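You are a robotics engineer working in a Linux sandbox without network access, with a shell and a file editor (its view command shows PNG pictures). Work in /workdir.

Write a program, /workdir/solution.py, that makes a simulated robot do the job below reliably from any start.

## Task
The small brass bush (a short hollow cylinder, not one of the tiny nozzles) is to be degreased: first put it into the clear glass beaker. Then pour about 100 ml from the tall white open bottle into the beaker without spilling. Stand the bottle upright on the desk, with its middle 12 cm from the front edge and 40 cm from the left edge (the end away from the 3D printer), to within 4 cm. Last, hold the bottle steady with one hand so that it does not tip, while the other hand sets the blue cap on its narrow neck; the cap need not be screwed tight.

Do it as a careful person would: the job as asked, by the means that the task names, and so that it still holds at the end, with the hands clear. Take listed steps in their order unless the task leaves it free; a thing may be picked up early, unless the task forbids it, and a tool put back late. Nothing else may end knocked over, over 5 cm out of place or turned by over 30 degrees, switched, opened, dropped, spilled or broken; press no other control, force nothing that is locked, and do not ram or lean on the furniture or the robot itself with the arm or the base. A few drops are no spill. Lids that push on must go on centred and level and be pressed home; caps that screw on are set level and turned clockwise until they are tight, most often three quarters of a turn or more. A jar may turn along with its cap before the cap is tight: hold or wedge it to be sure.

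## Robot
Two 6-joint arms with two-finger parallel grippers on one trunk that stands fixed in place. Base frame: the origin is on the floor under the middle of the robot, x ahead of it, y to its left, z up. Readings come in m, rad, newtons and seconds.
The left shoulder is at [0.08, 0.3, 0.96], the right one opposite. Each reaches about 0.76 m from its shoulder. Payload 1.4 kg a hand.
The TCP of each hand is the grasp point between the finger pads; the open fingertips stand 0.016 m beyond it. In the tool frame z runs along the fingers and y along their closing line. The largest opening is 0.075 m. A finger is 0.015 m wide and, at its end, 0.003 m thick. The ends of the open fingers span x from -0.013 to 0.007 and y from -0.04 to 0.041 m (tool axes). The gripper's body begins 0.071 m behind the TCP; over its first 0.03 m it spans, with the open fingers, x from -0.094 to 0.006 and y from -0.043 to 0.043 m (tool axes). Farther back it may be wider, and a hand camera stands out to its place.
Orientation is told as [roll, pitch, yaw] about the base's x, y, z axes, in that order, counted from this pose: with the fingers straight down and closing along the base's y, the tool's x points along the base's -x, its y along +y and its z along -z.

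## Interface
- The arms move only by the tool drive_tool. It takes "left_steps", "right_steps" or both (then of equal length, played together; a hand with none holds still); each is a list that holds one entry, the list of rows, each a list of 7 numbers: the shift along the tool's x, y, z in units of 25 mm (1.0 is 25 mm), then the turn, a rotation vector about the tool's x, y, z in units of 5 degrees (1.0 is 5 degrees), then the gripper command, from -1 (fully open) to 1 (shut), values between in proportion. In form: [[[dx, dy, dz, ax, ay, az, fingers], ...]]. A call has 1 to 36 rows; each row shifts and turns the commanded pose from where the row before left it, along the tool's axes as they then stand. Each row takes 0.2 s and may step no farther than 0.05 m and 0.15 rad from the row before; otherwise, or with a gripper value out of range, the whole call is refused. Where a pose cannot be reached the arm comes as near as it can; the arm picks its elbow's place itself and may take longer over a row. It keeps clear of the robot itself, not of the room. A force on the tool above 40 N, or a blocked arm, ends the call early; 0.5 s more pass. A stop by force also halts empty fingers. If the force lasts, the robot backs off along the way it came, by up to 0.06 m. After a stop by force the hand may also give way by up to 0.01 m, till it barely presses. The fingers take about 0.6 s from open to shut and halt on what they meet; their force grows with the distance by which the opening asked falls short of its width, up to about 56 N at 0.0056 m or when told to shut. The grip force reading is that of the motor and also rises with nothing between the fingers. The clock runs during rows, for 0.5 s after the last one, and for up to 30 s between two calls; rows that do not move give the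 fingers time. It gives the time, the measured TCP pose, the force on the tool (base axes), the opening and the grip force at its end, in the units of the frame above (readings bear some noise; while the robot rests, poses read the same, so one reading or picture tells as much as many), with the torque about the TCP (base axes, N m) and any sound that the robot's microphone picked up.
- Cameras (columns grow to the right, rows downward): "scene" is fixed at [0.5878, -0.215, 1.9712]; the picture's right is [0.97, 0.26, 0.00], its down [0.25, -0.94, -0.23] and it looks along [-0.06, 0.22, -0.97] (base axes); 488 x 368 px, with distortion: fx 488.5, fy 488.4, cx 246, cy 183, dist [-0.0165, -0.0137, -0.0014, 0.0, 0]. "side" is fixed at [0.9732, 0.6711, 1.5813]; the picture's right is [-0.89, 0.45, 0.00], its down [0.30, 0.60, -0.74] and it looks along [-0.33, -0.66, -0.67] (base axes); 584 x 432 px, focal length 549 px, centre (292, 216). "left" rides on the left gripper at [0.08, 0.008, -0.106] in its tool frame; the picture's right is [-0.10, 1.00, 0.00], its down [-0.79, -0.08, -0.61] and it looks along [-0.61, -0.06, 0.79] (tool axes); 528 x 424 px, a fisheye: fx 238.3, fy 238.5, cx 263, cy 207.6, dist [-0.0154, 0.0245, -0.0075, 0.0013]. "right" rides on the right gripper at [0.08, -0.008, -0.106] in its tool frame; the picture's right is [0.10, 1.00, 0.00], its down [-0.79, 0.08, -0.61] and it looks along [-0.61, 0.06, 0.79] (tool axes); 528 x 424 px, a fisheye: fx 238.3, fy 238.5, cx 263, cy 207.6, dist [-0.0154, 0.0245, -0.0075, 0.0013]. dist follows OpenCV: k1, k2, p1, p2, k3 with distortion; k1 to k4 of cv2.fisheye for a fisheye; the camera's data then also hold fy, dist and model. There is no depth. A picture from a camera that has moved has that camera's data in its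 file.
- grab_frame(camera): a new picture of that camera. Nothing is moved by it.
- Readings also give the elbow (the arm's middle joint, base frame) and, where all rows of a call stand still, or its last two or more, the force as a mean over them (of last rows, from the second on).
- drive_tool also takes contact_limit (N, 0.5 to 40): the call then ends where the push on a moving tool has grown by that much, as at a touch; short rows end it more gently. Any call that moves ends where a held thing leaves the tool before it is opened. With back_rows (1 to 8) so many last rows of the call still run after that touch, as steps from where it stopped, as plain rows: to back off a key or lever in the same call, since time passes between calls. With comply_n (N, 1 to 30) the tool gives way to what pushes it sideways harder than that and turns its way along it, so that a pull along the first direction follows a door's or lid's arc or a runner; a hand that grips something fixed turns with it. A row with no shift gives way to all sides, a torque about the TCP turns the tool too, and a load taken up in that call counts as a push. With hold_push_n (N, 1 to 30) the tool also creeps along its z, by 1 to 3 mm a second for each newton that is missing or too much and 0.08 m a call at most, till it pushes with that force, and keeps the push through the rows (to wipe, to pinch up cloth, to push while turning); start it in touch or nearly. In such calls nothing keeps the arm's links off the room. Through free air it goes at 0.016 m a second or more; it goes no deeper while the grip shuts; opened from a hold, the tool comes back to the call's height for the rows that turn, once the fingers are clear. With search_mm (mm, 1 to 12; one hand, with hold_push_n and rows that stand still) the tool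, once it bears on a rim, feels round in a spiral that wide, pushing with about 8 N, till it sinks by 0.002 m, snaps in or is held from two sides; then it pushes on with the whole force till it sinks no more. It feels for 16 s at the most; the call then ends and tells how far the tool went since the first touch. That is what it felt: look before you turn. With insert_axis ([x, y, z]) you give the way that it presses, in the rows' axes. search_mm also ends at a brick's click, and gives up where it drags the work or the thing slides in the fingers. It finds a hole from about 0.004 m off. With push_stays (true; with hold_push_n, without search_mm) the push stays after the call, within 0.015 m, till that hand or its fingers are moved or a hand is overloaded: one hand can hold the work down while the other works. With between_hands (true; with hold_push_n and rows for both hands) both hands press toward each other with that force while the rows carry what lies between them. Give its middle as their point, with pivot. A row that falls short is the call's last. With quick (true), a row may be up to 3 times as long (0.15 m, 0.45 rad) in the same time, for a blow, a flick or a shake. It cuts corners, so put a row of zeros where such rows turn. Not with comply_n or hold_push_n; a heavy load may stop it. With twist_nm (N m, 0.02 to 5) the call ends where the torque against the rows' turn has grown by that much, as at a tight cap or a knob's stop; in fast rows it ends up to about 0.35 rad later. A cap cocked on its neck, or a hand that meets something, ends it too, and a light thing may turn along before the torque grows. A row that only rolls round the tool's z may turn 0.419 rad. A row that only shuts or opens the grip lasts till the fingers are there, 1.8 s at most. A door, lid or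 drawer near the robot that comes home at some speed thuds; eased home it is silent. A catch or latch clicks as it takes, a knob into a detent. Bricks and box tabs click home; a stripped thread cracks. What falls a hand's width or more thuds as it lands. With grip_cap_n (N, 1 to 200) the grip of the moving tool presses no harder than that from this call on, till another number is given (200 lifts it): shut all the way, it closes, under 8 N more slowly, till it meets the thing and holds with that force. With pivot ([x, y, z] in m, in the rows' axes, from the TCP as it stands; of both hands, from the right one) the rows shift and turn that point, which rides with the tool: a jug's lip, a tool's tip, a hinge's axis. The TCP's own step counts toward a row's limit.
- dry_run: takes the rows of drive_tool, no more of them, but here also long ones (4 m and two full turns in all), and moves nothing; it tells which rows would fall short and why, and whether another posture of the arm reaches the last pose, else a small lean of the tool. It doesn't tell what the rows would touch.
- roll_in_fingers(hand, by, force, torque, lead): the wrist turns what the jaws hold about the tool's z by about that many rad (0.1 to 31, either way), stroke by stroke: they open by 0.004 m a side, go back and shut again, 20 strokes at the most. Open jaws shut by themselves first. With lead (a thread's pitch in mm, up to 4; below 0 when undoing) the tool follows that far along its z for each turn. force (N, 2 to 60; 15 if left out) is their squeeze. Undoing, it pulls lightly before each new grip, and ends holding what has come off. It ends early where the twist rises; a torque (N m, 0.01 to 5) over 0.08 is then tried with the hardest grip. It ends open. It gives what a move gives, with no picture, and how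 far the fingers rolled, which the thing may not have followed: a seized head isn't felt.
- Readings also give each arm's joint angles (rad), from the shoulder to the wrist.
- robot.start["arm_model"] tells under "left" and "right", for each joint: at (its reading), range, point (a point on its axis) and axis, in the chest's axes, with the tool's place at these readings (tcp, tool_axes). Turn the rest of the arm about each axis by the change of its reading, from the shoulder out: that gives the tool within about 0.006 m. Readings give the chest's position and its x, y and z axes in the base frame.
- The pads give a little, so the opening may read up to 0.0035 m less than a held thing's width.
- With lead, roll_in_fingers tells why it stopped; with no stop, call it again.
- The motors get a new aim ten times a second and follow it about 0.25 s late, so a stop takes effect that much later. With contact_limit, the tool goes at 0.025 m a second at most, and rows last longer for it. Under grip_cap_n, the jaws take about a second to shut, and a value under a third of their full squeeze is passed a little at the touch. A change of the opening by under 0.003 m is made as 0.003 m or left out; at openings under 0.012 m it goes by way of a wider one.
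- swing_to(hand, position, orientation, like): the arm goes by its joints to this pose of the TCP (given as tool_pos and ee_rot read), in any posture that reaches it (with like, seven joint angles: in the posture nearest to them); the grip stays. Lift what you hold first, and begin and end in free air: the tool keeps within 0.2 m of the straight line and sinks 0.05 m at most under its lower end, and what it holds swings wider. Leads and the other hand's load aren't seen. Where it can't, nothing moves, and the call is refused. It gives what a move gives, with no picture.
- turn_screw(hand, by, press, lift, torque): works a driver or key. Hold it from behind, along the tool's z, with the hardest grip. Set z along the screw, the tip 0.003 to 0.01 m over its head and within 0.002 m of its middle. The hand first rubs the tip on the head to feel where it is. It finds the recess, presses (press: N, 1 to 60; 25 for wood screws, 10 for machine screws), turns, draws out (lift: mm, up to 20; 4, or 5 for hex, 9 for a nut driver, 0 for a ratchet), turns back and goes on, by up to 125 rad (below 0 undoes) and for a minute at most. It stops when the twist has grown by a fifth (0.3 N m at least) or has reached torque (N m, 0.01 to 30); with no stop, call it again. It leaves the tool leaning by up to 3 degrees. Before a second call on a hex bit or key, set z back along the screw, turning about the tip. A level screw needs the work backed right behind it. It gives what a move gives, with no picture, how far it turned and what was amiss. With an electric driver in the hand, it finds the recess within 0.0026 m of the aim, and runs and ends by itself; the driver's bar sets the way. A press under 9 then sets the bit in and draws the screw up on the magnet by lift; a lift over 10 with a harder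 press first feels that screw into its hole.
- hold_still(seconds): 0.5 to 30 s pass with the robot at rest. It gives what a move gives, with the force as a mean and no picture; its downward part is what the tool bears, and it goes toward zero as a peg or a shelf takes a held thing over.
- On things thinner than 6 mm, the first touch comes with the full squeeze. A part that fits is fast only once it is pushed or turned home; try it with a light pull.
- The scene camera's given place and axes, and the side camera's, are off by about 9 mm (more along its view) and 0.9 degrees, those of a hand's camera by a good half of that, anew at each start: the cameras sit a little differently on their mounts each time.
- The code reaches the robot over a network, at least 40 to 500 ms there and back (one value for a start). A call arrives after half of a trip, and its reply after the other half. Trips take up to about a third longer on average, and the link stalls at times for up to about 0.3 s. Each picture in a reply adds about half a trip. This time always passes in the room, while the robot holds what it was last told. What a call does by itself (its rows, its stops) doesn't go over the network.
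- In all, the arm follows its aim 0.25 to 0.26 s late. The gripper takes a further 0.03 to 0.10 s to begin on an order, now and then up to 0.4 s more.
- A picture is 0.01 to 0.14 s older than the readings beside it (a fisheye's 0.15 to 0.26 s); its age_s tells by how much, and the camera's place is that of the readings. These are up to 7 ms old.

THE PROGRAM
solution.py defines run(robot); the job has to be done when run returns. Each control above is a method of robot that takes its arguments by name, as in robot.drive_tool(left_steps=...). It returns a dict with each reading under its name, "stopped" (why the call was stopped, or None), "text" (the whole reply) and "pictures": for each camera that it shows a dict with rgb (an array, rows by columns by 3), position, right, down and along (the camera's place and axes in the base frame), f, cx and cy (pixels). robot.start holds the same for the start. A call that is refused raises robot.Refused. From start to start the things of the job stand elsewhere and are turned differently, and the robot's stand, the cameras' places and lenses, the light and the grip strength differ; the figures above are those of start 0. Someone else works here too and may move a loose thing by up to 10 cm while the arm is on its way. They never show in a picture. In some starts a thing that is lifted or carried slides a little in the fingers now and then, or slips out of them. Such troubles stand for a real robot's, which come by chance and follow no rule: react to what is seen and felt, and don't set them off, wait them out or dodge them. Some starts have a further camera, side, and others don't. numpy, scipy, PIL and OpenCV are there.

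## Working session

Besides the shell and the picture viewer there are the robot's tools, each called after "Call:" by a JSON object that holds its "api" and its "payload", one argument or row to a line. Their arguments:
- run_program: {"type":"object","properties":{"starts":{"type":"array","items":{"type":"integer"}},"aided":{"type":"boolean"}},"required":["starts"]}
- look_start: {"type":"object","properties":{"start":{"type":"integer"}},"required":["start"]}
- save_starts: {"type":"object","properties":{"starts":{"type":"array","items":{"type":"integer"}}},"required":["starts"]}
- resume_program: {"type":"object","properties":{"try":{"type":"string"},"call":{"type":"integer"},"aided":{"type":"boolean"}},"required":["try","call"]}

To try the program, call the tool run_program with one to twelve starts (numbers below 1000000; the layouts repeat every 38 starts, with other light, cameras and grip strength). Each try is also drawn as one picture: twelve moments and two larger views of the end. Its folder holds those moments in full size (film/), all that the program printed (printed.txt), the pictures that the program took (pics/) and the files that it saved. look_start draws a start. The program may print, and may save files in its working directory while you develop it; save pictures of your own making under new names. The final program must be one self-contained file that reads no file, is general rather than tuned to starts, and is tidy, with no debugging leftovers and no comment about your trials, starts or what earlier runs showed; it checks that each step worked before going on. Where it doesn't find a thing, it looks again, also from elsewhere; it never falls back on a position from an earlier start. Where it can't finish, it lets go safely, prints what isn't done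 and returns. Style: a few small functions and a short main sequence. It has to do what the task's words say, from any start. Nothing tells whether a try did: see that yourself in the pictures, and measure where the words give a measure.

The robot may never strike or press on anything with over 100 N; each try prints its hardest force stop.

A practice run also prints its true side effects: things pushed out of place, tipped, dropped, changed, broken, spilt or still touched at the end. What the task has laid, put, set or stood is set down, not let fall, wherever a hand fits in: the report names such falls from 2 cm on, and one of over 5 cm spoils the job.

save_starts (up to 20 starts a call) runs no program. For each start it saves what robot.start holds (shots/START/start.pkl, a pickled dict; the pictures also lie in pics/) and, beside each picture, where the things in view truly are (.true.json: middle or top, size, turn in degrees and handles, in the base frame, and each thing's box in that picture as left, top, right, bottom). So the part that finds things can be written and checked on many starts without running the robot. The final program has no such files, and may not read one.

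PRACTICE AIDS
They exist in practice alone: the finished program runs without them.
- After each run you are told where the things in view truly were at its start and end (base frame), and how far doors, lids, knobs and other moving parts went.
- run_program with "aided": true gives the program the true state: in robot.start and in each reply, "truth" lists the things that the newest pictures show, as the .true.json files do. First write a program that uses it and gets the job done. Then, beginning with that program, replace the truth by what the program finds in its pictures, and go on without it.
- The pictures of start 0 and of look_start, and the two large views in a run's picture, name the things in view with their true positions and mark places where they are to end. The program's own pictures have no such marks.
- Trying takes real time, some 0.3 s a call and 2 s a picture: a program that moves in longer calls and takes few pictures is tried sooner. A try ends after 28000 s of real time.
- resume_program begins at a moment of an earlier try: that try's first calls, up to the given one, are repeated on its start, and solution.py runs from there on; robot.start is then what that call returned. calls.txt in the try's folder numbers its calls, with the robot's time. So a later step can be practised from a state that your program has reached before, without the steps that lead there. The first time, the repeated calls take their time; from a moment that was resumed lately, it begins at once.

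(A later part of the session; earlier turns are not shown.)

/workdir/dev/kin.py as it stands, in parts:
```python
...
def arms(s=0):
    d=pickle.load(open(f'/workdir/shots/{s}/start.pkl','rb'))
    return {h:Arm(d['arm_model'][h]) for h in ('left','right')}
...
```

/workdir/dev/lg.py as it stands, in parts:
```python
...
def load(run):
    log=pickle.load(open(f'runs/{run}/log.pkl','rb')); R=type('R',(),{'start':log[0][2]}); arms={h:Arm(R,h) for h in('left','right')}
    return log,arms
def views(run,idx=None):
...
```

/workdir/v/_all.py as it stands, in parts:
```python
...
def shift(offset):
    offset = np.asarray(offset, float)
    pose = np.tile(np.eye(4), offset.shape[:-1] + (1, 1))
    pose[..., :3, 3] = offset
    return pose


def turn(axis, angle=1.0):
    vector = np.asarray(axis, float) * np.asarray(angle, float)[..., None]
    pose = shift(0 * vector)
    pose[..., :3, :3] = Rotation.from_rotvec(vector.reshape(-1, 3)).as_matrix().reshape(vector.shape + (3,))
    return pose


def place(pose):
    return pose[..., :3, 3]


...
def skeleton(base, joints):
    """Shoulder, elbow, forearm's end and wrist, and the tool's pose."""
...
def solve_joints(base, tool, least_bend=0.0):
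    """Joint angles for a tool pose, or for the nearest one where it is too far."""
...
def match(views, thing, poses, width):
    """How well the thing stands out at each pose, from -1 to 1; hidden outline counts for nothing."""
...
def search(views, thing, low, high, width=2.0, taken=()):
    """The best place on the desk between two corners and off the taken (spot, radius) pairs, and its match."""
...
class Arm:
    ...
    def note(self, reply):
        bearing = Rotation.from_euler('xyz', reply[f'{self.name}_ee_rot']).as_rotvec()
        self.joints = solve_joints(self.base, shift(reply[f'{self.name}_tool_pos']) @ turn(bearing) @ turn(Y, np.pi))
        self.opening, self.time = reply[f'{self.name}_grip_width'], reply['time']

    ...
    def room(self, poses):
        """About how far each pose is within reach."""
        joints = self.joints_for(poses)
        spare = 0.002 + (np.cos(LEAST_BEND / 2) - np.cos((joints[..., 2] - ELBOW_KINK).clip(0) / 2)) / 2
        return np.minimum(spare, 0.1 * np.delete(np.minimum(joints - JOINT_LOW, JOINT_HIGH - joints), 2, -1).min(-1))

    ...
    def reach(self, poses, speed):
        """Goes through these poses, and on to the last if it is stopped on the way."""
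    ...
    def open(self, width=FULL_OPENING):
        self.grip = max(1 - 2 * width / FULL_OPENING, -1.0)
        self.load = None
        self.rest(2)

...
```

```bash
cd /workdir; python3 dev/lg.py 018_start68 calls 246 276; python3 dev/lg.py 018_start68 calls 294 304; python3 - <<'E'
import pickle
log=pickle.load(open('runs/018_start68/log.pkl','rb'))
for i in (259,264,268,273): print(log[i][2]['text'][:420].replace('\n',' | '),'\n')
E
```

```text
246 l t418.9 n2 d [-10.5   9.3   1.2] p [521.5  39.8 889.2] q [-12  48  99 -36  75  21] f [-6  2  2] w74.9 
247 l t419.9 n1 d [  0.0   0.0  -0.0] p [521.6  39.6 889.5] q [-12  48  99 -37  75  21] f [-3  1  0] w74.9 
249 l t421.6 n1 d [  4.7   0.7  -9.6] p [523.1  45.5 889.6] q [-11  48  99 -37  75  20] f [ 0 -2  1] w74.9 
250 l t422.8 n2 d [  0.7  -4.4   3.7] p [519.0  44.2 885.8] q [-12  48  99 -37  75  20] f [-4  2  1] w74.9 
251 l t423.9 n1 d [  2.4  -1.7   2.1] p [518.3  43.1 883.1] q [-12  48  99 -36  75  20] f [-1  1  2] w74.9 
252 l t424.8 n1 d [ -5.7   1.9   1.5] p [519.0  42.1 886.7] q [-12  48  99 -36  75  19] f [ 0 -1  0] w74.9 
253 l t425.8 n1 d [  3.2  -1.0   0.3] p [519.4  41.8 886.5] q [-12  48  99 -36  75  19] f [0 1 1] w74.9 
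254 l t426.8 n1 d [  0.0   0.0   0.0] p [519.3  41.7 886.4] q [-12  48  99 -36  75  20] f [1 1 1] w74.9 
256 l t428.5 n2 d [ -9.4   5.1   9.0] p [521.9  32.0 891.6] q [-13  48  98 -37  74  19] f [-4  1  0] w74.9 
257 l t430.3 n5 d [  9.7  -1.2   8.6] p [523.0  24.3 883.3] q [-14  50  97 -37  73  19] f [-4  1  2] w74.9 
258 l t432.2 n6 d [ 14.6  -5.0   8.9] p [520.6  15.9 870.9] q [-15  51  97 -39  72  18] f [0 2 1] w74.9 
259 l t434.0 n5 d [  1.8   4.9  10.5] p [522.5   6.2 864.7] q [-16  53  95 -42  71  16] f [-3  2  2] w74.9 
260 l t435.1 n1 d [  3.7  -3.5  -0.8] p [522.6   7.0 864.3] q [-16  53  96 -42  71  15] f [-3  1  4] w74.9 
261 l t436.1 n1 d [  1.5  -3.1   0.1] p [520.8   6.6 861.7] q [-16  53  96 -41  71  17] f [1 0 1] w74.9 
262 l t437.1 n1 d [  1.6   3.4  -7.5] p [521.1   9.3 862.0] q [-16  53  96 -42  72  17] f [-2  0  1] w74.9 
263 l t438.1 n1 d [  0.9   0.2   2.0] p [521.5   9.1 861.3] q [-16  53  96 -42  71  17] f [ 0 -1  1] w74.9 
264 l t439.1 n1 d [  0.0   0.0   0.0] p [521.6   9.4 861.2] q [-16  53  96 -42  71  17] f [-1  0  2] w74.9 
266 l t441.3 n5 d [-20.1  10.5  11.9] p [529.5   0.5 869.7] q [-17  54  94 -41  70  17] f [-2  1  0] w74.9 
267 l t443.1 n5 d [  1.5  -4.0  18.1] p [528.7 -18.6 875.7] q [-19  54  92 -42  69  15] f [-3  2  1] w74.9 
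268 l t444.9 n5 d [  2.2  -0.3  13.2] p [530.0 -32.4 880.0] q [-20  55  90 -43  68  14] f [-5  2  4] w74.9 
269 l t446.9 n6 d [  2.4  -0.2  13.4] p [531.4 -46.3 880.3] q [-21  56  88 -43  66  12] f [-2  3  4] w74.9 
270 l t448.0 n2 d [  3.1  -3.4  -1.4] p [530.6 -48.2 878.0] q [-22  57  88 -44  66  12] f [-1  2  4] w74.9 
271 l t449.2 n2 d [  4.1   4.5  -9.4] p [532.6 -44.8 877.0] q [-21  57  87 -42  66  13] f [ 1 -1  5] w74.9 
272 l t450.4 n2 d [ -1.6  -2.8   1.8] p [531.0 -44.5 875.0] q [-21  56  88 -42  66  13] f [ 4 -1 -1] w74.9 
273 l t451.8 n2 d [ -0.2  -1.9   0.6] p [530.4 -43.8 872.4] q [-21  57  88 -42  66  12] f [-5  1  3] w74.9 
274 l t456.2 n5 d [ -0.0   0.0   0.0] p [533.5 -47.1 891.0] q [-21  56  87 -46  67  11] f [-2  0  3] w30.7 
275 l t457.7 n2 d [  0.0   0.0  -0.0] p [533.1 -44.3 872.6] q [-21  57  88 -44  65  12] f [-1  0  2] w60.7 
276 l t460.1 n8 d [-89.9  -3.0  -9.5] p [532.2 -44.1 934.3] q [-21  48  84 -24  64  12] f [-3  1 -2] w60.7 
294 l t501.9 n1 d [  3.5  -1.8  -0.1] p [532.1   3.6 862.4] q [-16  56  92 -42  71  15] f [0 0 1] w74.6 
295 l t502.9 n1 d [ 11.7  -0.7  -0.4] p [529.8   5.7 850.7] q [-16  56  92 -39  71  17] f [-2  0  2] w74.6 
296 l t503.9 n1 d [  0.0  -0.0   0.0] p [529.8   5.7 850.8] q [-16  56  92 -39  71  17] f [-2  1  2] w74.6 
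298 l t505.7 n2 d [ -8.9   4.8  13.9] p [533.7  -5.5 853.3] q [-17  57  90 -41  70  15] f [-7  3  3] w74.6 
299 l t506.9 n2 d [-10.5   2.1  12.3] p [537.3 -19.6 862.5] q [-18  57  88 -41  69  14] f [-6  4  5] w74.6 
300 l t508.1 n2 d [  0.1  -0.1  12.5] p [537.3 -31.9 864.3] q [-20  58  87 -41  68  13] f [-2  2  1] w74.6 
301 l t509.9 n5 d [ -1.3   0.4  14.5] p [537.7 -46.2 864.8] q [-21  59  85 -42  66  12] f [-8  3  4] w74.6 
302 l t510.8 n1 d [  3.6  -4.4  -0.5] p [536.3 -47.1 862.0] q [-21  59  85 -42  66  12] f [ 3  0 -1] w74.6 
303 l t511.8 n1 d [  4.2   2.3  -5.0] p [536.9 -43.8 857.6] q [-21  59  85 -41  66  13] f [1 1 1] w74.6 
304 l t512.8 n1 d [ -2.1  -1.3   2.0] p [536.5 -45.4 859.0] q [-21  60  85 -42  66  12] f [1 0 0] w74.6 
time: 434.0 | left_tool_pos: [0.5283, 0.0062, 0.858] | left_ee_rot: [0.049, -1.477, -1.585] | left_ft_force: [-3.1, 1.5, 1.9] | left_moment: [0.01, 0.02, -0.02] | left_grip_width: 0.0749 | left_grip_force: 0.1 | left_joint angles: [0.279, 0.932, 0.0, 1.663, -0.724, 0.326, -0.29] | left_elbow: [0.2829, 0.2359, 1.118] | right_tool_pos: [0.2686, -0.3283, 1.0282] | right_ee_rot: [-0.003, -0.141, -0.08] | right_ft_force: [-0.5, 0.0, 1.3] | right 

time: 439.1 | left_tool_pos: [0.5273, 0.0094, 0.8545] | left_ee_rot: [0.014, -1.473, -1.546] | left_ft_force: [-1.1, -0.2, 2.1] | left_mean force: [-0.49, 0.37, 1.16] | left_moment: [0.0, -0.03, -0.03] | left_grip_width: 0.0749 | left_grip_force: 0.0 | left_joint angles: [0.274, 0.932, 0.0, 1.676, -0.73, 0.328, -0.293] | left_elbow: [0.283, 0.237, 1.117] | right_tool_pos: [0.2685, -0.3283, 1.0282] | right_ee_rot: [-0.003, -0.141, -0.08] | r 

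time: 444.9 | left_tool_pos: [0.5363, -0.0323, 0.8729] | left_ee_rot: [0.595, -1.477, -2.135] | left_ft_force: [-5.2, 2.0, 3.5] | left_moment: [-0.02, 0.02, 0.0] | left_grip_width: 0.0749 | left_grip_force: 0.1 | left_joint angles: [0.349, 0.96, 0.0, 1.569, -0.75, 0.389, -0.246] | left_elbow: [0.282, 0.2191, 1.111] | right_tool_pos: [0.2685, -0.3283, 1.0282] | right_ee_rot: [-0.003, -0.141, -0.08] | right_ft_force: [0.4, -0.7, 0.0] | right_ 

time: 451.8 | left_tool_pos: [0.5366, -0.0437, 0.8652] | left_ee_rot: [0.107, -1.482, -1.632] | left_ft_force: [-4.6, 1.2, 3.2] | left_moment: [-0.04, -0.02, 0.05] | left_grip_width: 0.0749 | left_grip_force: 0.1 | left_joint angles: [0.37, 0.988, 0.0, 1.538, -0.738, 0.424, -0.208] | left_elbow: [0.284, 0.2129, 1.105] | right_tool_pos: [0.2684, -0.3283, 1.0282] | right_ee_rot: [-0.003, -0.141, -0.08] | right_ft_force: [0.4, -0.1, -0.4] | ri 
```

```bash
cd /workdir; grep -n -A16 "opened" runs/018_start68/dbg.txt | head -40; python3 - <<'E'
import sys; sys.path.insert(0,'dev')
from lg import *
for v in views('018_start68',[44,45,46,47,48,49]): print(v.i,v.state['spots'].get('bottle'),np.degrees(v.state['errors'][0][:6]).round(1), v.state['errors'][0][15:])
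E
```

```text
129:  opened [0.8 -0.5 11.4]
130-  plan_steady 0.16 (array([-87, 85]), np.float64(0.097))
131-  plan_steady 0.16 (array([-87, 85]), np.float64(0.097))
132-  pic 45 (call 248) left
133-    watch bottle 0.6 0.52 [1.6 3.4 -2]
134-  pic 46 (call 255) left
135-    glance bottle 0.59 0.58 [-0.2 0.3 -1.3] elbow 99.0
136-  at [3.1 1.7 12.6]
137-  pic 47 (call 265) left
138-    glance bottle 0.53 0.52 [2.3 0 2.4] elbow 96.0
139-  at [7.2 -0.9 24.3]
140-SETBACK the bottle is not held
141-  plan_steady 0.18 (array([-87, 85]), np.float64(0.097))
142-  plan_steady 0.18 (array([-87, 85]), np.float64(0.097))
143-  TRUE MOVE bottle [11 -2 0] [0.531 -0.05 0.827] 0
144-  pic 48 (call 286) left
145-    watch bottle 0.63 0.45 [11.8 -3 1.3]
44 None [ -0.0  -1.2  -0.1  -2.1  -0.7  -1.1] [ -0.0   0.0  -0.0]
45 [  0.5  -0.0   0.8] [ -0.0  -1.2  -0.1  -2.1  -0.7  -1.1] [ -0.0   0.0  -0.0]
46 [  0.5  -0.0   0.8] [ -0.1  -1.0  -0.2  -2.1  -0.6  -1.1] [ -0.0   0.0   0.0]
47 [  0.5  -0.0   0.8] [ -0.1  -1.0  -0.2  -2.1  -0.6  -1.1] [ -0.0   0.0   0.0]
48 [  0.5  -0.0   0.8] [ -0.1  -1.0  -0.2  -2.1  -0.6  -1.1] [ -0.0   0.0   0.0]
49 [  0.5  -0.0   0.8] [ -0.1  -1.3   0.0  -2.1  -0.7  -1.0] [ -0.0   0.0  -0.0]
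```

```bash
cd /workdir; cat > dev/t26.py <<'E'
# commanded (accumulated) vs read joints: RUN hand a b
from lg import *
np.set_printoptions(formatter={'float':lambda x:'%6.1f'%x},linewidth=220)
run,h=sys.argv[1:3]; log,arms=load(run); a=arms[h]; T=skeleton(a.base,a.joints)[1]
for i,(n,k,r) in enumerate(log):
    if n=='drive_tool' and h+'_steps' in k:
        for row in k[h+'_steps'][0]: T=T@shift(np.array(row[:3])*.025)@turn(np.array(row[3:6])*radians(5))
        a.note(r); P=skeleton(a.base,a.joints)[1]
        if r['stopped'] or norm(place(T-P))>.045: T=P
        q=solve_joints(a.base,T)
        if int(sys.argv[3])<=i<=int(sys.argv[4]): print(i,'n%d'%len(k[h+'_steps'][0]),'read',np.degrees(a.joints),'lead',np.degrees(q-a.joints),'z aim %.0f read %.0f'%(1e3*T[2,3],1e3*P[2,3]))
E
python3 dev/t26.py 018_start68 left 244 275
```

```text
244 n1 read [ -12.1   47.5   99.6  -35.4   75.0   19.8] lead [  -0.8    2.6    1.4   -2.9    0.3   -2.1] z aim 856 read 878
245 n1 read [ -12.1   47.7  100.0  -37.1   75.0   18.5] lead [  -0.8    2.4    1.1   -1.2   -0.2   -0.7] z aim 855 read 878
246 n2 read [ -12.1   47.7   98.7  -36.4   74.9   21.0] lead [  -0.8    2.4    0.7   -2.8   -0.2   -1.6] z aim 864 read 883
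247 n1 read [ -12.1   47.7   98.8  -36.7   74.9   20.9] lead [  -0.8    2.4    0.7   -2.6   -0.1   -1.4] z aim 864 read 883
249 n1 read [ -11.4   47.6   99.1  -37.5   75.1   20.2] lead [  -0.4    2.6    0.9   -1.7    0.2   -1.0] z aim 860 read 884
250 n2 read [ -11.6   47.8   99.4  -36.5   75.4   20.2] lead [  -0.7    2.5    0.8   -2.6   -0.1   -1.8] z aim 859 read 880
251 n1 read [ -11.8   47.7   99.5  -35.5   74.6   19.9] lead [  -0.8    2.6    0.7   -2.5    0.2   -1.9] z aim 857 read 877
252 n1 read [ -11.8   47.8   98.8  -35.9   75.3   19.4] lead [  -0.9    2.4    0.4   -2.1    0.1   -1.4] z aim 862 read 881
253 n1 read [ -11.9   47.8   98.9  -36.1   75.0   19.3] lead [  -0.9    2.4    0.8   -1.9   -0.2   -1.2] z aim 859 read 880
254 n1 read [ -11.9   47.8   98.8  -35.6   75.1   19.6] lead [  -0.9    2.4    0.9   -2.3   -0.3   -1.5] z aim 859 read 880
256 n2 read [ -13.0   47.9   97.9  -36.7   73.9   18.8] lead [  -0.8    2.3    0.2   -1.6   -0.1   -0.7] z aim 867 read 885
257 n5 read [ -13.9   49.6   96.6  -36.8   73.2   18.8] lead [  -0.9    2.5    1.0   -3.7   -0.4   -2.2] z aim 857 read 877
258 n6 read [ -14.9   51.3   96.6  -38.7   72.2   18.5] lead [  -0.9    2.6    1.4   -3.7   -0.4   -2.4] z aim 841 read 864
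259 n5 read [ -15.9   53.4   95.4  -41.8   71.3   16.4] lead [  -0.8    2.5    0.4   -2.3   -0.4   -1.2] z aim 838 read 858
260 n1 read [ -15.9   53.4   95.7  -42.3   70.9   15.4] lead [  -0.9    2.5    0.8   -1.8   -0.1   -1.0] z aim 835 read 858
261 n1 read [ -16.0   53.3   95.9  -41.3   71.1   17.4] lead [  -0.8    2.6    1.0   -2.9    0.4   -1.8] z aim 833 read 855
262 n1 read [ -15.7   53.4   96.0  -41.8   71.5   16.9] lead [  -0.2    2.5    1.1   -2.4    0.1   -1.6] z aim 832 read 855
263 n1 read [ -15.7   53.4   96.1  -41.9   71.1   16.8] lead [  -0.4    2.5    1.1   -2.2   -0.2   -1.6] z aim 831 read 855
264 n1 read [ -15.7   53.4   96.0  -41.7   71.3   16.9] lead [  -0.5    2.5    1.2   -2.5   -0.4   -1.7] z aim 831 read 855
266 n5 read [ -16.5   53.5   93.8  -41.1   69.9   17.0] lead [  -0.8    1.9    0.4   -3.0   -0.3   -1.7] z aim 850 read 863
267 n5 read [ -18.6   54.1   92.1  -42.5   68.5   15.4] lead [  -0.8    2.6    0.5   -2.2   -0.3   -1.4] z aim 847 read 869
268 n5 read [ -19.9   55.1   89.9  -43.2   67.8   14.0] lead [  -0.9    3.1    0.8   -1.9   -0.8   -1.1] z aim 843 read 873
269 n6 read [ -21.3   56.3   87.8  -43.3   66.1   12.2] lead [  -0.9    3.4    0.9   -1.9   -1.0   -1.2] z aim 840 read 873
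270 n2 read [ -21.5   56.7   87.7  -43.9   66.0   11.6] lead [  -0.7    2.9    1.7   -1.3   -0.9   -0.7] z aim 836 read 871
271 n2 read [ -21.2   56.5   87.4  -42.2   66.2   13.0] lead [  -0.0    3.1    1.9   -1.5   -1.1   -0.6] z aim 833 read 870
272 n2 read [ -21.2   56.5   87.8  -41.9   66.1   12.9] lead [  -0.3    3.1    1.6   -2.2   -1.3   -1.4] z aim 833 read 868
273 n2 read [ -21.2   56.6   88.2  -42.5   65.6   11.8] lead [  -0.4    3.0    1.1   -1.6   -1.0   -1.2] z aim 833 read 865
274 n5 read [ -21.2   56.1   87.5  -45.9   66.8   11.1] lead [   0.0    0.0    0.0    0.0    0.0    0.0] z aim 884 read 884
275 n2 read [ -21.2   56.8   88.2  -43.6   64.8   11.5] lead [   0.0   -0.8   -0.8   -2.3    1.9   -0.4] z aim 884 read 865
```

```bash
cd /workdir; python3 dev/t26.py 018_start68 left 205 245 | cut -c1-140; python3 - <<'E'
import pickle,re,glob,collections
C=collections.Counter()
for f in glob.glob('runs/018*/log.pkl'):
    log=pickle.load(open(f,'rb'))
    for i,(n,k,r) in enumerate(log):
        if n=='drive_tool':
            ex=[l for l in r['text'].split('\n') if not re.match(r'(time|left_|right_|chest|truth|\[|\{|\s)',l)]
            for e in ex: C[re.sub(r'[\d.]+','#',e)[:200]]+=1
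            if ex and 'start68' in f: print(i,ex[0][:200])
    print(f,set(r.keys())-set(log[0][2].keys()))
print(C)
E
```

```text
214 n33 read [ -44.7   44.8  106.4  -55.3  -32.5   -0.7] lead [  -0.7    1.2   -0.3   -1.5   -0.2   -1.5] z aim 891 read 895
215 n1 read [ -45.1   44.9  106.3  -55.2  -32.2   -0.6] lead [  -0.9    1.2    0.4   -1.2    0.0   -1.6] z aim 885 read 895
216 n1 read [ -45.2   44.9  106.9  -55.2  -32.3   -0.6] lead [  -0.9    1.1    0.4   -1.2   -0.3   -1.6] z aim 881 read 890
217 n1 read [ -45.2   44.9  107.0  -55.2  -32.3   -0.6] lead [  -0.9    1.1    0.5   -1.2   -0.4   -1.6] z aim 881 read 890
218 n1 read [ -45.2   44.9  107.0  -55.3  -32.1   -0.5] lead [  -0.9    1.1    0.4   -1.1   -0.6   -1.7] z aim 881 read 890
220 n2 read [ -45.2   45.2  106.9  -57.1  -32.3   -0.6] lead [  -0.9    1.7   -0.6   -1.3   -0.5   -1.8] z aim 887 read 895
221 n5 read [ -45.3   47.6  106.3  -58.4  -32.4   -1.1] lead [  -0.8    1.4   -0.3   -1.4   -0.4   -1.8] z aim 874 read 880
222 n5 read [ -45.2   49.6  106.2  -60.1  -32.3   -1.3] lead [  -0.9    1.4   -0.1   -1.1   -0.5   -2.0] z aim 857 read 866
223 n2 read [ -45.4   50.4  106.1  -60.5  -32.8   -1.4] lead [  -0.8    1.5   -0.0   -1.4   -0.1   -1.9] z aim 851 read 861
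224 n1 read [ -44.7   50.4  106.4  -60.6  -31.8   -1.4] lead [  -0.5    1.6   -0.2   -0.9   -0.3   -1.9] z aim 849 read 859
225 n2 read [ -45.0   50.5  106.1  -60.1  -32.7   -1.4] lead [  -0.7    1.5   -0.6   -1.1   -0.0   -1.8] z aim 852 read 859
226 n13 read [ -45.1   51.6  105.5  -61.5  -31.8   -1.4] lead [  -0.9    1.3    0.0   -1.2   -0.2   -1.9] z aim 849 read 857
227 n7 read [ -45.1   51.5  106.1  -60.0  -32.2   -1.9] lead [  -1.0    0.2    0.4   -0.2   -0.5   -1.9] z aim 845 read 849
228 n2 read [ -45.1   51.4  106.5  -59.9  -32.2   -1.9] lead [  -1.1    0.7    0.1   -0.6   -0.7   -1.8] z aim 841 read 846
229 n2 read [ -45.1   51.5  106.5  -60.0  -32.1   -1.9] lead [  -1.2    1.5   -0.2   -1.1   -1.0   -1.7] z aim 837 read 846
230 n2 read [ -45.3   51.6  106.3  -61.0  -32.8   -2.0] lead [  -1.0    1.4    0.0   -0.1   -0.3   -1.7] z aim 837 read 850
231 n5 read [ -45.8   48.7  110.3  -63.7  -33.7   -1.9] lead [  -1.0    0.1    0.6    0.5   -0.5   -1.6] z aim 857 read 864
232 n5 read [ -47.7   46.6  114.2  -65.4  -35.4   -1.7] lead [  -1.0    0.1    0.9    0.5   -0.3   -1.9] z aim 859 read 866
233 n5 read [ -49.2   44.5  118.3  -67.3  -36.6   -1.7] lead [  -1.0    0.1    0.8    0.8   -0.2   -2.1] z aim 860 read 868
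234 n5 read [ -50.8   42.5  122.0  -68.5  -38.1   -1.8] lead [  -0.9    0.1    0.8    0.7   -0.1   -2.2] z aim 861 read 869
235 n5 read [ -52.2   40.5  126.0  -70.4  -39.4   -1.8] lead [  -1.0    0.2    0.5    1.3   -0.2   -2.4] z aim 863 read 871
236 n7 read [ -52.4   24.6  124.2  -54.9  -39.6   -1.3] lead [  -0.8    0.1   -0.0    1.4   -0.1   -2.0] z aim 958 read 964
237 n26 read [   8.3  -12.1  101.4   79.7    2.5    8.8] lead [  -0.7    1.0    0.4   -0.2   -0.0   -0.3] z aim 1032 read 1037
238 n1 read [   7.9  -12.0  101.4   79.4    2.3    8.4] lead [  -1.1    2.1    1.0   -0.5   -0.4   -0.4] z aim 1025 read 1036
239 n1 read [   7.4  -11.7  102.1   79.2    2.4    8.5] lead [  -1.1    1.8    1.0   -0.5   -0.6   -0.6] z aim 1022 read 1032
240 n1 read [   7.2  -11.7  102.3   79.2    2.2    8.3] lead [  -1.0    1.8    0.9   -0.5   -0.6   -0.6] z aim 1022 read 1031
241 n2 read [   7.2  -11.6  102.3   79.2    2.2    8.3] lead [  -0.9    1.7    0.8   -0.5   -0.6   -0.6] z aim 1022 read 1031
242 n23 read [ -11.4   47.4   98.9  -36.3   74.9   20.3] lead [  -0.9    2.7    0.5   -2.1    0.4   -0.9] z aim 863 read 884
243 n1 read [ -12.1   47.5   99.0  -35.7   75.0   20.1] lead [  -0.8    2.6    1.2   -2.6    0.3   -1.8] z aim 859 read 882
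244 n1 read [ -12.1   47.5   99.6  -35.4   75.0   19.8] lead [  -0.8    2.6    1.4   -2.9    0.3   -2.1] z aim 856 read 878
245 n1 read [ -12.1   47.7  100.0  -37.1   75.0   18.5] lead [  -0.8    2.4    1.1   -1.2   -0.2   -0.7] z aim 855 read 878
runs/018_start63/log.pkl {"left joints allow a turn about the tool's z of"}
runs/018_start73/log.pkl {"right joints allow a turn about the tool's z of"}
runs/018_start45/log.pkl {"right joints allow a turn about the tool's z of", 'stops so far'}
runs/018_start48/log.pkl {"left joints allow a turn about the tool's z of"}
1 left joints allow a turn about the tool's z of: [2.094, -2.443]
2 right joints allow a turn about the tool's z of: [2.443, -2.094]
3 left joints allow a turn about the tool's z of: [2.443, -1.92]
4 left joints allow a turn about the tool's z of: [2.443, -1.92]
6 left joints allow a turn about the tool's z of: [2.618, -1.571]
7 left joints allow a turn about the tool's z of: [2.618, -1.571]
9 left joints allow a turn about the tool's z of: [1.222, -2.793]
10 left joints allow a turn about the tool's z of: [1.222, -2.793]
12 left joints allow a turn about the tool's z of: [2.443, -1.745]
13 left joints allow a turn about the tool's z of: [2.443, -1.745]
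14 left joints allow a turn about the tool's z of: [2.443, -1.745]
16 left joints allow a turn about the tool's z of: [2.443, -1.745]
17 left joints allow a turn about the tool's z of: [2.443, -1.745]
19 left joints allow a turn about the tool's z of: [2.094, -2.443]
20 right joints allow a turn about the tool's z of: [1.92, -2.443]
21 right joints allow a turn about the tool's z of: [1.92, -2.443]
23 right joints allow a turn about the tool's z of: [1.571, -2.618]
24 right joints allow a turn about the tool's z of: [1.571, -2.618]
26 right joints allow a turn about the tool's z of: [2.793, -1.222]
27 right joints allow a turn about the tool's z of: [2.793, -1.222]
29 right joints allow a turn about the tool's z of: [1.396, -2.618]
30 right joints allow a turn about the tool's z of: [1.396, -2.618]
31 right joints allow a turn about the tool's z of: [1.396, -2.618]
33 right joints allow a turn about the tool's z of: [1.396, -2.618]
34 right joints allow a turn about the tool's z of: [1.396, -2.618]
36 right joints allow a turn about the tool's z of: [2.443, -2.094]
37 right joints allow a turn about the tool's z of: [2.269, -2.094]
38 left joints allow a turn about the tool's z of: [1.92, -2.443]
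39 left joints allow a turn about the tool's z of: [1.92, -2.443]
40 left joints allow a turn about the tool's z of: [1.396, -2.618]
41 left joints allow a turn about the tool's z of: [1.396, -2.618]
43 left joints allow a turn about the tool's z of: [1.396, -2.618]
44 left joints allow a turn about the tool's z of: [1.396, -2.618]
46 left joints allow a turn about the tool's z of: [1.396, -2.618]
47 left joints allow a turn about the tool's z of: [1.396, -2.618]
48 left joints allow a turn about the tool's z of: [1.396, -2.618]
49 left joints allow a turn about the tool's z of: [1.396, -2.618]
50 left joints allow a turn about the tool's z of: [1.396, -2.618]
52 left joints allow a turn about the tool's z of: [1.396, -2.618]
53 left joints allow a turn about the tool's z of: [1.396, -2.618]
54 left joints allow a turn about the tool's z of: [1.396, -2.618]
55 left joints allow a turn about the tool's z of: [1.396, -2.618]
56 left joints allow a turn about the tool's z of: [1.396, -2.618]
57 left joints allow a turn about the tool's z of: [1.396, -2.618]
58 left joints allow a turn about the tool's z of: [1.396, -2.618]
59 left joints allow a turn about the tool's z of: [1.396, -2.618]
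60 left joints allow a turn about the tool's z of: [2.094, -2.094]
61 left joints allow a turn about the tool's z of: [2.094, -2.094]
62 left joints allow a turn about the tool's z of: [1.92, -2.094]
63 left joints allow a turn about the tool's z of: [2.094, -2.094]
64 left joints allow a turn about the tool's z of: [2.094, -2.094]
66 left joints allow a turn about the tool's z of: [2.094, -2.094]
67 left joints allow a turn about the tool's z of: [2.094, -2.094]
68 left joints allow a turn about the tool's z of: [2.094, -2.094]
69 left joints allow a turn about the tool's z of: [2.094, -2.094]
70 left joints allow a turn about the tool's z of: [2.094, -2.094]
71 left joints allow a turn about the tool's z of: [2.094, -2.094]
73 left joints allow a turn about the tool's z of: [2.094, -2.094]
74 left joints allow a turn about the tool's z of: [2.094, -2.094]
75 left joints allow a turn about the tool's z of: [1.92, -2.094]
76 left joints allow a turn about the tool's z of: [1.92, -2.094]
77 left joints allow a turn about the tool's z of: [1.92, -2.094]
78 left joints allow a turn about the tool's z of: [1.92, -2.094]
79 left joints allow a turn about the tool's z of: [1.92, -2.094]
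80 left joints allow a turn about the tool's z of: [1.92, -2.094]
81 left joints allow a turn about the tool's z of: [1.92, -2.094]
82 left joints allow a turn about the tool's z of: [1.92, -2.094]
83 left joints allow a turn about the tool's z of: [1.92, -2.094]
84 left joints allow a turn about the tool's z of: [1.92, -2.094]
85 left joints allow a turn about the tool's z of: [1.92, -2.094]
86 left joints allow a turn about the tool's z of: [1.92, -2.094]
87 left joints allow a turn about the tool's z of: [1.92, -1.92]
88 left joints allow a turn about the tool's z of: [1.92, -1.92]
89 left joints allow a turn about the tool's z of: [1.92, -1.92]
90 left joints allow a turn about the tool's z of: [1.92, -1.92]
91 left joints allow a turn about the tool's z of: [1.92, -1.92]
92 left joints allow a turn about the tool's z of: [1.92, -1.92]
93 left joints allow a turn about the tool's z of: [1.92, -1.92]
94 left joints allow a turn about the tool's z of: [2.094, -2.094]
95 left joints allow a turn about the tool's z of: [2.094, -2.094]
97 left joints allow a turn about the tool's z of: [2.094, -2.443]
98 left joints allow a turn about the tool's z of: [2.094, -2.443]
99 left joints allow a turn about the tool's z of: [1.571, -2.094]
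100 left joints allow a turn about the tool's z of: [1.571, -2.094]
102 left joints allow a turn about the tool's z of: [1.571, -2.094]
103 left joints allow a turn about the tool's z of: [1.745, -2.094]
104 left joints allow a turn about the tool's z of: [1.745, -2.094]
106 left joints allow a turn about the tool's z of: [1.745, -2.094]
107 left joints allow a turn about the tool's z of: [1.745, -2.094]
108 left joints allow a turn about the tool's z of: [1.92, -2.094]
109 left joints allow a turn about the tool's z of: [1.92, -2.094]
110 left joints allow a turn about the tool's z of: [1.92, -2.094]
111 left joints allow a turn about the tool's z of: [1.92, -2.094]
112 left joints allow a turn about the tool's z of: [1.92, -2.094]
114 left joints allow a turn about the tool's z of: [1.92, -2.094]
115 left joints allow a turn about the tool's z of: [1.92, -2.094]
116 left joints allow a turn about the tool's z of: [1.92, -2.094]
117 left joints allow a turn about the tool's z of: [1.92, -2.094]
118 left joints allow a turn about the tool's z of: [1.92, -2.094]
119 left joints allow a turn about the tool's z of: [1.92, -2.094]
120 right joints allow a turn about the tool's z of: [2.269, -2.094]
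121 left joints allow a turn about the tool's z of: [1.92, -2.094]
123 right joints allow a turn about the tool's z of: [1.047, -3.142]
124 right joints allow a turn about the tool's z of: [1.396, -2.618]
125 right joints allow a turn about the tool's z of: [1.745, -2.269]
126 right joints allow a turn about the tool's z of: [1.745, -2.269]
128 left joints allow a turn about the tool's z of: [1.745, -2.094]
129 left joints allow a turn about the tool's z of: [1.396, -2.443]
130 left joints allow a turn about the tool's z of: [1.396, -2.618]
131 left joints allow a turn about the tool's z of: [1.396, -2.618]
132 left joints allow a turn about the tool's z of: [1.396, -1.571]
133 left joints allow a turn about the tool's z of: [1.396, -2.618]
134 left joints allow a turn about the tool's z of: [1.047, -2.967]
135 left joints allow a turn about the tool's z of: [1.047, -2.967]
137 left joints allow a turn about the tool's z of: [1.047, -2.793]
138 left joints allow a turn about the tool's z of: [1.047, -2.967]
139 left joints allow a turn about the tool's z of: [1.047, -2.967]
140 right joints allow a turn about the tool's z of: [1.745, -2.269]
142 left joints allow a turn about the tool's z of: [0.873, -2.967]
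144 left joints allow a turn about the tool's z of: [0.873, -3.142]
146 left joints allow a turn about the tool's z of: [0.873, -3.142]
148 left joints allow a turn about the tool's z of: [0.873, -3.142]
150 left joints allow a turn about the tool's z of: [0.698, -3.142]
152 left joints allow a turn about the tool's z of: [0.698, -3.142]
154 left joints allow a turn about the tool's z of: [0.698, -3.316]
156 left joints allow a turn about the tool's z of: [0.698, -3.316]
158 left joints allow a turn about the tool's z of: [0.524, -3.316]
160 left joints allow a turn about the tool's z of: [0.524, -3.316]
162 left joints allow a turn about the tool's z of: [0.524, -3.491]
164 left joints allow a turn about the tool's z of: [0.524, -3.491]
166 left joints allow a turn about the tool's z of: [0.524, -3.491]
168 left joints allow a turn about the tool's z of: [0.349, -3.491]
170 left joints allow a turn about the tool's z of: [0.349, -3.491]
172 left joints allow a turn about the tool's z of: [0.349, -3.491]
174 left joints allow a turn about the tool's z of: [0.349, -3.665]
176 left joints allow a turn about the tool's z of: [0.524, -3.316]
177 right joints allow a turn about the tool's z of: [1.745, -2.269]
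179 left joints allow a turn about the tool's z of: [1.047, -2.967]
180 left joints allow a turn about the tool's z of: [1.92, -1.396]
181 left joints allow a turn about the tool's z of: [1.92, -2.094]
182 right joints allow a turn about the tool's z of: [1.745, -2.269]
183 right joints allow a turn about the tool's z of: [1.222, -2.793]
184 right joints allow a turn about the tool's z of: [1.222, -1.396]
185 right joints allow a turn about the tool's z of: [2.269, -2.094]
186 left joints allow a turn about the tool's z of: [1.92, -1.92]
187 left joints allow a turn about the tool's z of: [0.0, 0.0]
188 left hand out of reach, approached as far as the arm can: row 1 (row 1: joint 3 at its end (1 is at the shoulder); short by 0.012 m and 0.035 rad)
189 left joints allow a turn about the tool's z of: [0.175, -0.175]
190 right joints allow a turn about the tool's z of: [2.269, -2.094]
191 right joints allow a turn about the tool's z of: [1.92, -2.094]
192 right joints allow a turn about the tool's z of: [1.92, -2.094]
194 right joints allow a turn about the tool's z of: [1.92, -2.094]
195 right joints allow a turn about the tool's z of: [1.92, -2.094]
197 right joints allow a turn about the tool's z of: [1.92, -2.094]
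198 right joints allow a turn about the tool's z of: [1.92, -2.094]
199 right joints allow a turn about the tool's z of: [1.92, -2.094]
200 right joints allow a turn about the tool's z of: [1.92, -2.094]
201 right joints allow a turn about the tool's z of: [1.92, -2.094]
202 right joints allow a turn about the tool's z of: [1.92, -2.094]
203 right joints allow a turn about the tool's z of: [1.92, -2.094]
204 right joints allow a turn about the tool's z of: [1.92, -2.094]
206 right joints allow a turn about the tool's z of: [1.92, -2.094]
207 right joints allow a turn about the tool's z of: [1.92, -2.094]
208 right joints allow a turn about the tool's z of: [1.92, -2.094]
209 right joints allow a turn about the tool's z of: [1.92, -2.094]
210 right joints allow a turn about the tool's z of: [1.92, -2.094]
211 right joints allow a turn about the tool's z of: [1.92, -2.094]
212 right joints allow a turn about the tool's z of: [1.92, -2.094]
213 right joints allow a turn about the tool's z of: [2.269, -2.094]
214 left joints allow a turn about the tool's z of: [1.92, -1.92]
215 left joints allow a turn about the tool's z of: [1.92, -1.92]
216 left joints allow a turn about the tool's z of: [1.92, -1.92]
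217 left joints allow a turn about the tool's z of: [1.92, -1.92]
218 left joints allow a turn about the tool's z of: [1.92, -1.92]
220 left joints allow a turn about the tool's z of: [1.92, -1.92]
221 left joints allow a turn about the tool's z of: [1.92, -1.92]
222 left joints allow a turn about the tool's z of: [2.094, -1.92]
223 left joints allow a turn about the tool's z of: [2.094, -1.92]
224 left joints allow a turn about the tool's z of: [2.094, -1.92]
225 left joints allow a turn about the tool's z of: [2.094, -1.92]
226 left joints allow a turn about the tool's z of: [2.094, -1.92]
227 left joints allow a turn about the tool's z of: [2.094, -1.92]
228 left joints allow a turn about the tool's z of: [2.094, -1.92]
229 left joints allow a turn about the tool's z of: [2.094, -1.92]
230 left joints allow a turn about the tool's z of: [2.094, -1.92]
231 left joints allow a turn about the tool's z of: [2.094, -1.92]
232 left joints allow a turn about the tool's z of: [2.094, -1.92]
233 left joints allow a turn about the tool's z of: [2.094, -1.92]
234 left joints allow a turn about the tool's z of: [2.094, -1.92]
235 left joints allow a turn about the tool's z of: [2.094, -1.92]
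236 left joints allow a turn about the tool's z of: [2.094, -1.92]
237 left joints allow a turn about the tool's z of: [1.92, -2.443]
238 left joints allow a turn about the tool's z of: [2.094, -2.443]
239 left joints allow a turn about the tool's z of: [2.094, -2.443]
240 left joints allow a turn about the tool's z of: [2.094, -2.443]
241 left joints allow a turn about the tool's z of: [2.094, -2.443]
242 left joints allow a turn about the tool's z of: [1.745, -2.443]
243 left joints allow a turn about the tool's z of: [1.745, -2.443]
244 left joints allow a turn about the tool's z of: [1.745, -2.443]
245 left joints allow a turn about the tool's z of: [1.745, -2.443]
246 left joints allow a turn about the tool's z of: [1.745, -2.443]
247 left joints allow a turn about the tool's z of: [1.745, -2.443]
249 left joints allow a turn about the tool's z of: [1.745, -2.443]
250 left joints allow a turn about the tool's z of: [1.745, -2.443]
251 left joints allow a turn about the tool's z of: [1.745, -2.443]
252 left joints allow a turn about the tool's z of: [1.745, -2.443]
253 left joints allow a turn about the tool's z of: [1.745, -2.443]
254 left joints allow a turn about the tool's z of: [1.745, -2.443]
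256 left joints allow a turn about the tool's z of: [1.745, -2.443]
257 left joints allow a turn about the tool's z of: [1.745, -2.443]
258 left joints allow a turn about the tool's z of: [1.745, -2.269]
259 left joints allow a turn about the tool's z of: [1.745, -2.269]
260 left joints allow a turn about the tool's z of: [1.745, -2.269]
261 left joints allow a turn about the tool's z of: [1.745, -2.269]
262 left joints allow a turn about the tool's z of: [1.745, -2.269]
263 left joints allow a turn about the tool's z of: [1.745, -2.269]
264 left joints allow a turn about the tool's z of: [1.745, -2.269]
266 left joints allow a turn about the tool's z of: [1.745, -2.269]
267 left joints allow a turn about the tool's z of: [1.745, -2.269]
268 left joints allow a turn about the tool's z of: [1.745, -2.269]
269 left joints allow a turn about the tool's z of: [1.745, -2.269]
270 left joints allow a turn about the tool's z of: [1.745, -2.269]
271 left joints allow a turn about the tool's z of: [1.745, -2.269]
272 left joints allow a turn about the tool's z of: [1.745, -2.269]
273 left joints allow a turn about the tool's z of: [1.745, -2.269]
274 left joints allow a turn about the tool's z of: [1.745, -2.269]
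275 left joints allow a turn about the tool's z of: [1.745, -2.269]
276 left joints allow a turn about the tool's z of: [1.745, -2.269]
277 left joints allow a turn about the tool's z of: [2.094, -2.443]
278 left joints allow a turn about the tool's z of: [2.094, -2.443]
279 left joints allow a turn about the tool's z of: [1.92, -2.443]
280 left joints allow a turn about the tool's z of: [2.094, -2.443]
281 left joints allow a turn about the tool's z of: [2.094, -2.443]
282 left joints allow a turn about the tool's z of: [1.745, -2.443]
283 left joints allow a turn about the tool's z of: [1.745, -2.443]
284 left joints allow a turn about the tool's z of: [1.745, -2.443]
285 left joints allow a turn about the tool's z of: [1.745, -2.443]
287 left joints allow a turn about the tool's z of: [1.745, -2.443]
289 left joints allow a turn about the tool's z of: [1.745, -2.269]
290 left joints allow a turn about the tool's z of: [1.745, -2.269]
291 left joints allow a turn about the tool's z of: [1.745, -2.269]
292 left joints allow a turn about the tool's z of: [1.745, -2.269]
293 left joints allow a turn about the tool's z of: [1.745, -2.269]
294 left joints allow a turn about the tool's z of: [1.745, -2.269]
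295 left joints allow a turn about the tool's z of: [1.745, -2.269]
296 left joints allow a turn about the tool's z of: [1.745, -2.269]
298 left joints allow a turn about the tool's z of: [1.745, -2.269]
299 left joints allow a turn about the tool's z of: [1.745, -2.269]
300 left joints allow a turn about the tool's z of: [1.745, -2.269]
301 left joints allow a turn about the tool's z of: [1.745, -2.269]
302 left joints allow a turn about the tool's z of: [1.745, -2.269]
303 left joints allow a turn about the tool's z of: [1.745, -2.269]
304 left joints allow a turn about the tool's z of: [1.745, -2.269]
305 left joints allow a turn about the tool's z of: [1.745, -2.269]
306 left joints allow a turn about the tool's z of: [1.745, -2.269]
307 right joints allow a turn about the tool's z of: [0.349, -0.873]
308 right joints allow a turn about the tool's z of: [0.349, -0.873]
309 right joints allow a turn about the tool's z of: [0.349, -0.873]
310 right joints allow a turn about the tool's z of: [0.349, -0.873]
312 right joints allow a turn about the tool's z of: [0.349, -0.873]
314 right joints allow a turn about the tool's z of: [0.349, -0.873]
315 right joints allow a turn about the tool's z of: [0.349, -0.873]
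316 right joints allow a turn about the tool's z of: [0.349, -0.873]
317 right joints allow a turn about the tool's z of: [0.349, -0.873]
318 right joints allow a turn about the tool's z of: [0.349, -0.873]
320 right joints allow a turn about the tool's z of: [0.175, -0.873]
321 right joints allow a turn about the tool's z of: [0.175, -0.873]
322 right joints allow a turn about the tool's z of: [0.175, -0.873]
323 right joints allow a turn about the tool's z of: [0.175, -0.873]
325 right joints allow a turn about the tool's z of: [0.175, -0.873]
326 right joints allow a turn about the tool's z of: [0.175, -0.873]
328 right joints allow a turn about the tool's z of: [0.175, -0.873]
329 right joints allow a turn about the tool's z of: [0.175, -0.873]
331 right joints allow a turn about the tool's z of: [0.175, -0.873]
333 right joints allow a turn about the tool's z of: [0.175, -0.873]
335 right joints allow a turn about the tool's z of: [0.175, -0.873]
337 right joints allow a turn about the tool's z of: [0.175, -0.873]
338 right joints allow a turn about the tool's z of: [0.175, -0.873]
339 right joints allow a turn about the tool's z of: [0.175, -0.873]
341 right joints allow a turn about the tool's z of: [2.269, -2.094]
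342 left joints allow a turn about the tool's z of: [1.745, -2.269]
343 left joints allow a turn about the tool's z of: [1.745, -2.269]
344 left joints allow a turn about the tool's z of: [1.745, -2.269]
345 left joints allow a turn about the tool's z of: [1.745, -2.269]
346 left joints allow a turn about the tool's z of: [1.745, -2.269]
347 left joints allow a turn about the tool's z of: [1.745, -2.443]
348 left joints allow a turn about the tool's z of: [1.745, -2.443]
349 left joints allow a turn about the tool's z of: [2.094, -2.443]
350 left joints allow a turn about the tool's z of: [2.094, -2.443]
351 left joints allow a turn about the tool's z of: [2.094, -2.443]
352 left joints allow a turn about the tool's z of: [2.269, -1.92]
353 left joints allow a turn about the tool's z of: [2.269, -1.92]
354 left joints allow a turn about the tool's z of: [2.269, -1.92]
356 left joints allow a turn about the tool's z of: [2.443, -1.571]
357 left joints allow a turn about the tool's z of: [2.443, -1.571]
358 left joints allow a turn about the tool's z of: [2.443, -1.571]
359 left joints allow a turn about the tool's z of: [2.443, -1.571]
360 left joints allow a turn about the tool's z of: [2.443, -1.571]
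362 left joints allow a turn about the tool's z of: [1.222, -2.793]
363 left joints allow a turn about the tool's z of: [1.222, -2.793]
364 left joints allow a turn about the tool's z of: [1.222, -2.793]
365 left joints allow a turn about the tool's z of: [1.222, -2.793]
366 left joints allow a turn about the tool's z of: [1.222, -2.793]
368 left joints allow a turn about the tool's z of: [1.92, -2.443]
369 left joints allow a turn about the tool's z of: [2.094, -2.269]
runs/018_start68/log.pkl {"left joints allow a turn about the tool's z of"}
runs/018_start92/log.pkl {"left joints allow a turn about the tool's z of"}
runs/018_start47/log.pkl {"left joints allow a turn about the tool's z of"}
runs/018_start40/log.pkl {"right joints allow a turn about the tool's z of"}
Counter({"left joints allow a turn about the tool's z of: [#, -#]": 1591, "right joints allow a turn about the tool's z of: [#, -#]": 744, 'stops so far: #, the hardest at # N': 636, "left joints allow a turn about the tool's z of: [#, #]": 3, 'left hand out of reach, approached as far as the arm can: row # (row #: joint # at its end (# is at the shoulder); short by # m and # rad)': 3, "right joints allow a turn about the tool's z of: [#, #]": 3, 'stopped in row # (left hand): the force on the tool passed its limit at # N (the readings are from after the stop); the commanded pose is now the measured one': 1, 'heard: thud': 1})
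```

```bash
cd /workdir
python3 - <<'E'
import pickle,re,glob
for f in sorted(glob.glob('runs/01[678]*/log.pkl')):
    log=pickle.load(open(f,'rb'))
    o=[(i,re.search(r'out of reach[^\n]*',r['text'])[0][44:130]) for i,(n,k,r) in enumerate(log) if n=='drive_tool' and 'out of reach' in r['text']]
    if o: print(f[5:-8],len(o),o[:2])
print([(np.round(j['range'],2) if 0 else j['range']) for j in log[0][2]['arm_model']['left']['joints']] if 'joints' in log[0][2]['arm_model']['left'] else list(log[0][2]['arm_model']['left']))
E
for s in 48 63 92 40 45; do echo $s $(grep -c forward runs/018_start$s/dbg.txt) $(grep -c SETBACK runs/018_start$s/dbg.txt); done; cat dev/cs.py | head -20
```

```text
016_start14 1 [(167, 'an: row 18 (row 18: joint 4 at its end (1 is at the shoulder); short by 0.004 m and 0.')]
016_start26 2 [(148, 'an: row 4 (row 4: joint 4 at its end (1 is at the shoulder); short by 0.006 m and 0.03'), (149, 'an: row 3 (row 3: joint 4 at its end (1 is at the shoulder); short by 0.004 m and 0.03')]
016_start3 1 [(237, "an: row 5 (row 5: the arm would meet the robot's body; short by 0.0 m and 0.0 rad)")]
016_start6 1 [(250, "an: row 7 (row 7: the arm can't take that pose from this posture; short by 0.005 m and")]
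016_start9 1 [(346, "an: row 5 (row 5: the arm would meet the robot's body; short by 0.0 m and 0.0 rad)")]
018_start68 1 [(188, 'an: row 1 (row 1: joint 3 at its end (1 is at the shoulder); short by 0.012 m and 0.03')]
018_start92 2 [(122, 'an: row 32 (row 32: joint 3 at its end (1 is at the shoulder); short by 0.007 m and 0.'), (123, 'an: row 1 (row 1: joint 3 at its end (1 is at the shoulder); short by 0.006 m and 0.0 ')]
['at', 'range', 'point', 'axis', 'slides', 'tcp', 'tool_axes']
48 1 0
63 1 0
92 1 0
40 1 0
45 12 3
# condensed cap seating log: true cap-neck and estimate, in (forward, left, up) of the camera's view
import sys,re,numpy as np
num=lambda s:np.array([float(x) for x in s.split()])
for run in sys.argv[1:]:
    run,*k=run.split(':'); L=open(f'/workdir/runs/{run}/dbg.txt').read().splitlines(); B=None; out=[]; n=0; print(run)
    f=lambda v:'(%d %d %d)'%tuple(np.round(B@v))
    for l in L:
        if 'plan_steady' in l or 'plan_cap' in l: print(' ',l.strip())
        if 'forward' in l:
            if out and (not k or n<=int(k[0])): print('   ',' '.join(out))
            w=num(re.search(r'\[(.*)\]',l)[1]); B=np.array([w,[-w[1],w[0],0],[0,0,1]]); out=['hd%d'%np.degrees(np.arctan2(w[1],w[0]))]; n+=1
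        if B is None: continue
        if m:=re.search(r'tilt (\d+) cap-neck \[(.*)\] (\d+)',l): out.append('T'+f(num(m[2]))+'t%s'%m[1]+('/%s'%m[3] if m[3]!='0' else ''))
        if m:=re.search(r'pic (\d+)',l): out.append('#'+m[1])
        if m:=re.search(r'neck \[.*\] (\S+) cap off \[(.*)\]',l): out.append('n'+f(num(m[2]))+m[1][1:])
        if m:=re.search(r'hold \[(.*)\] \[(.*)\] (\S+)',l): out.append('hold[%s]%s'%(m[1],m[3][1:]))
        if 'cap_on' in l or 'MOVE' in l: out.append(l.strip())
    if out: print('   ',' '.join(out))
```

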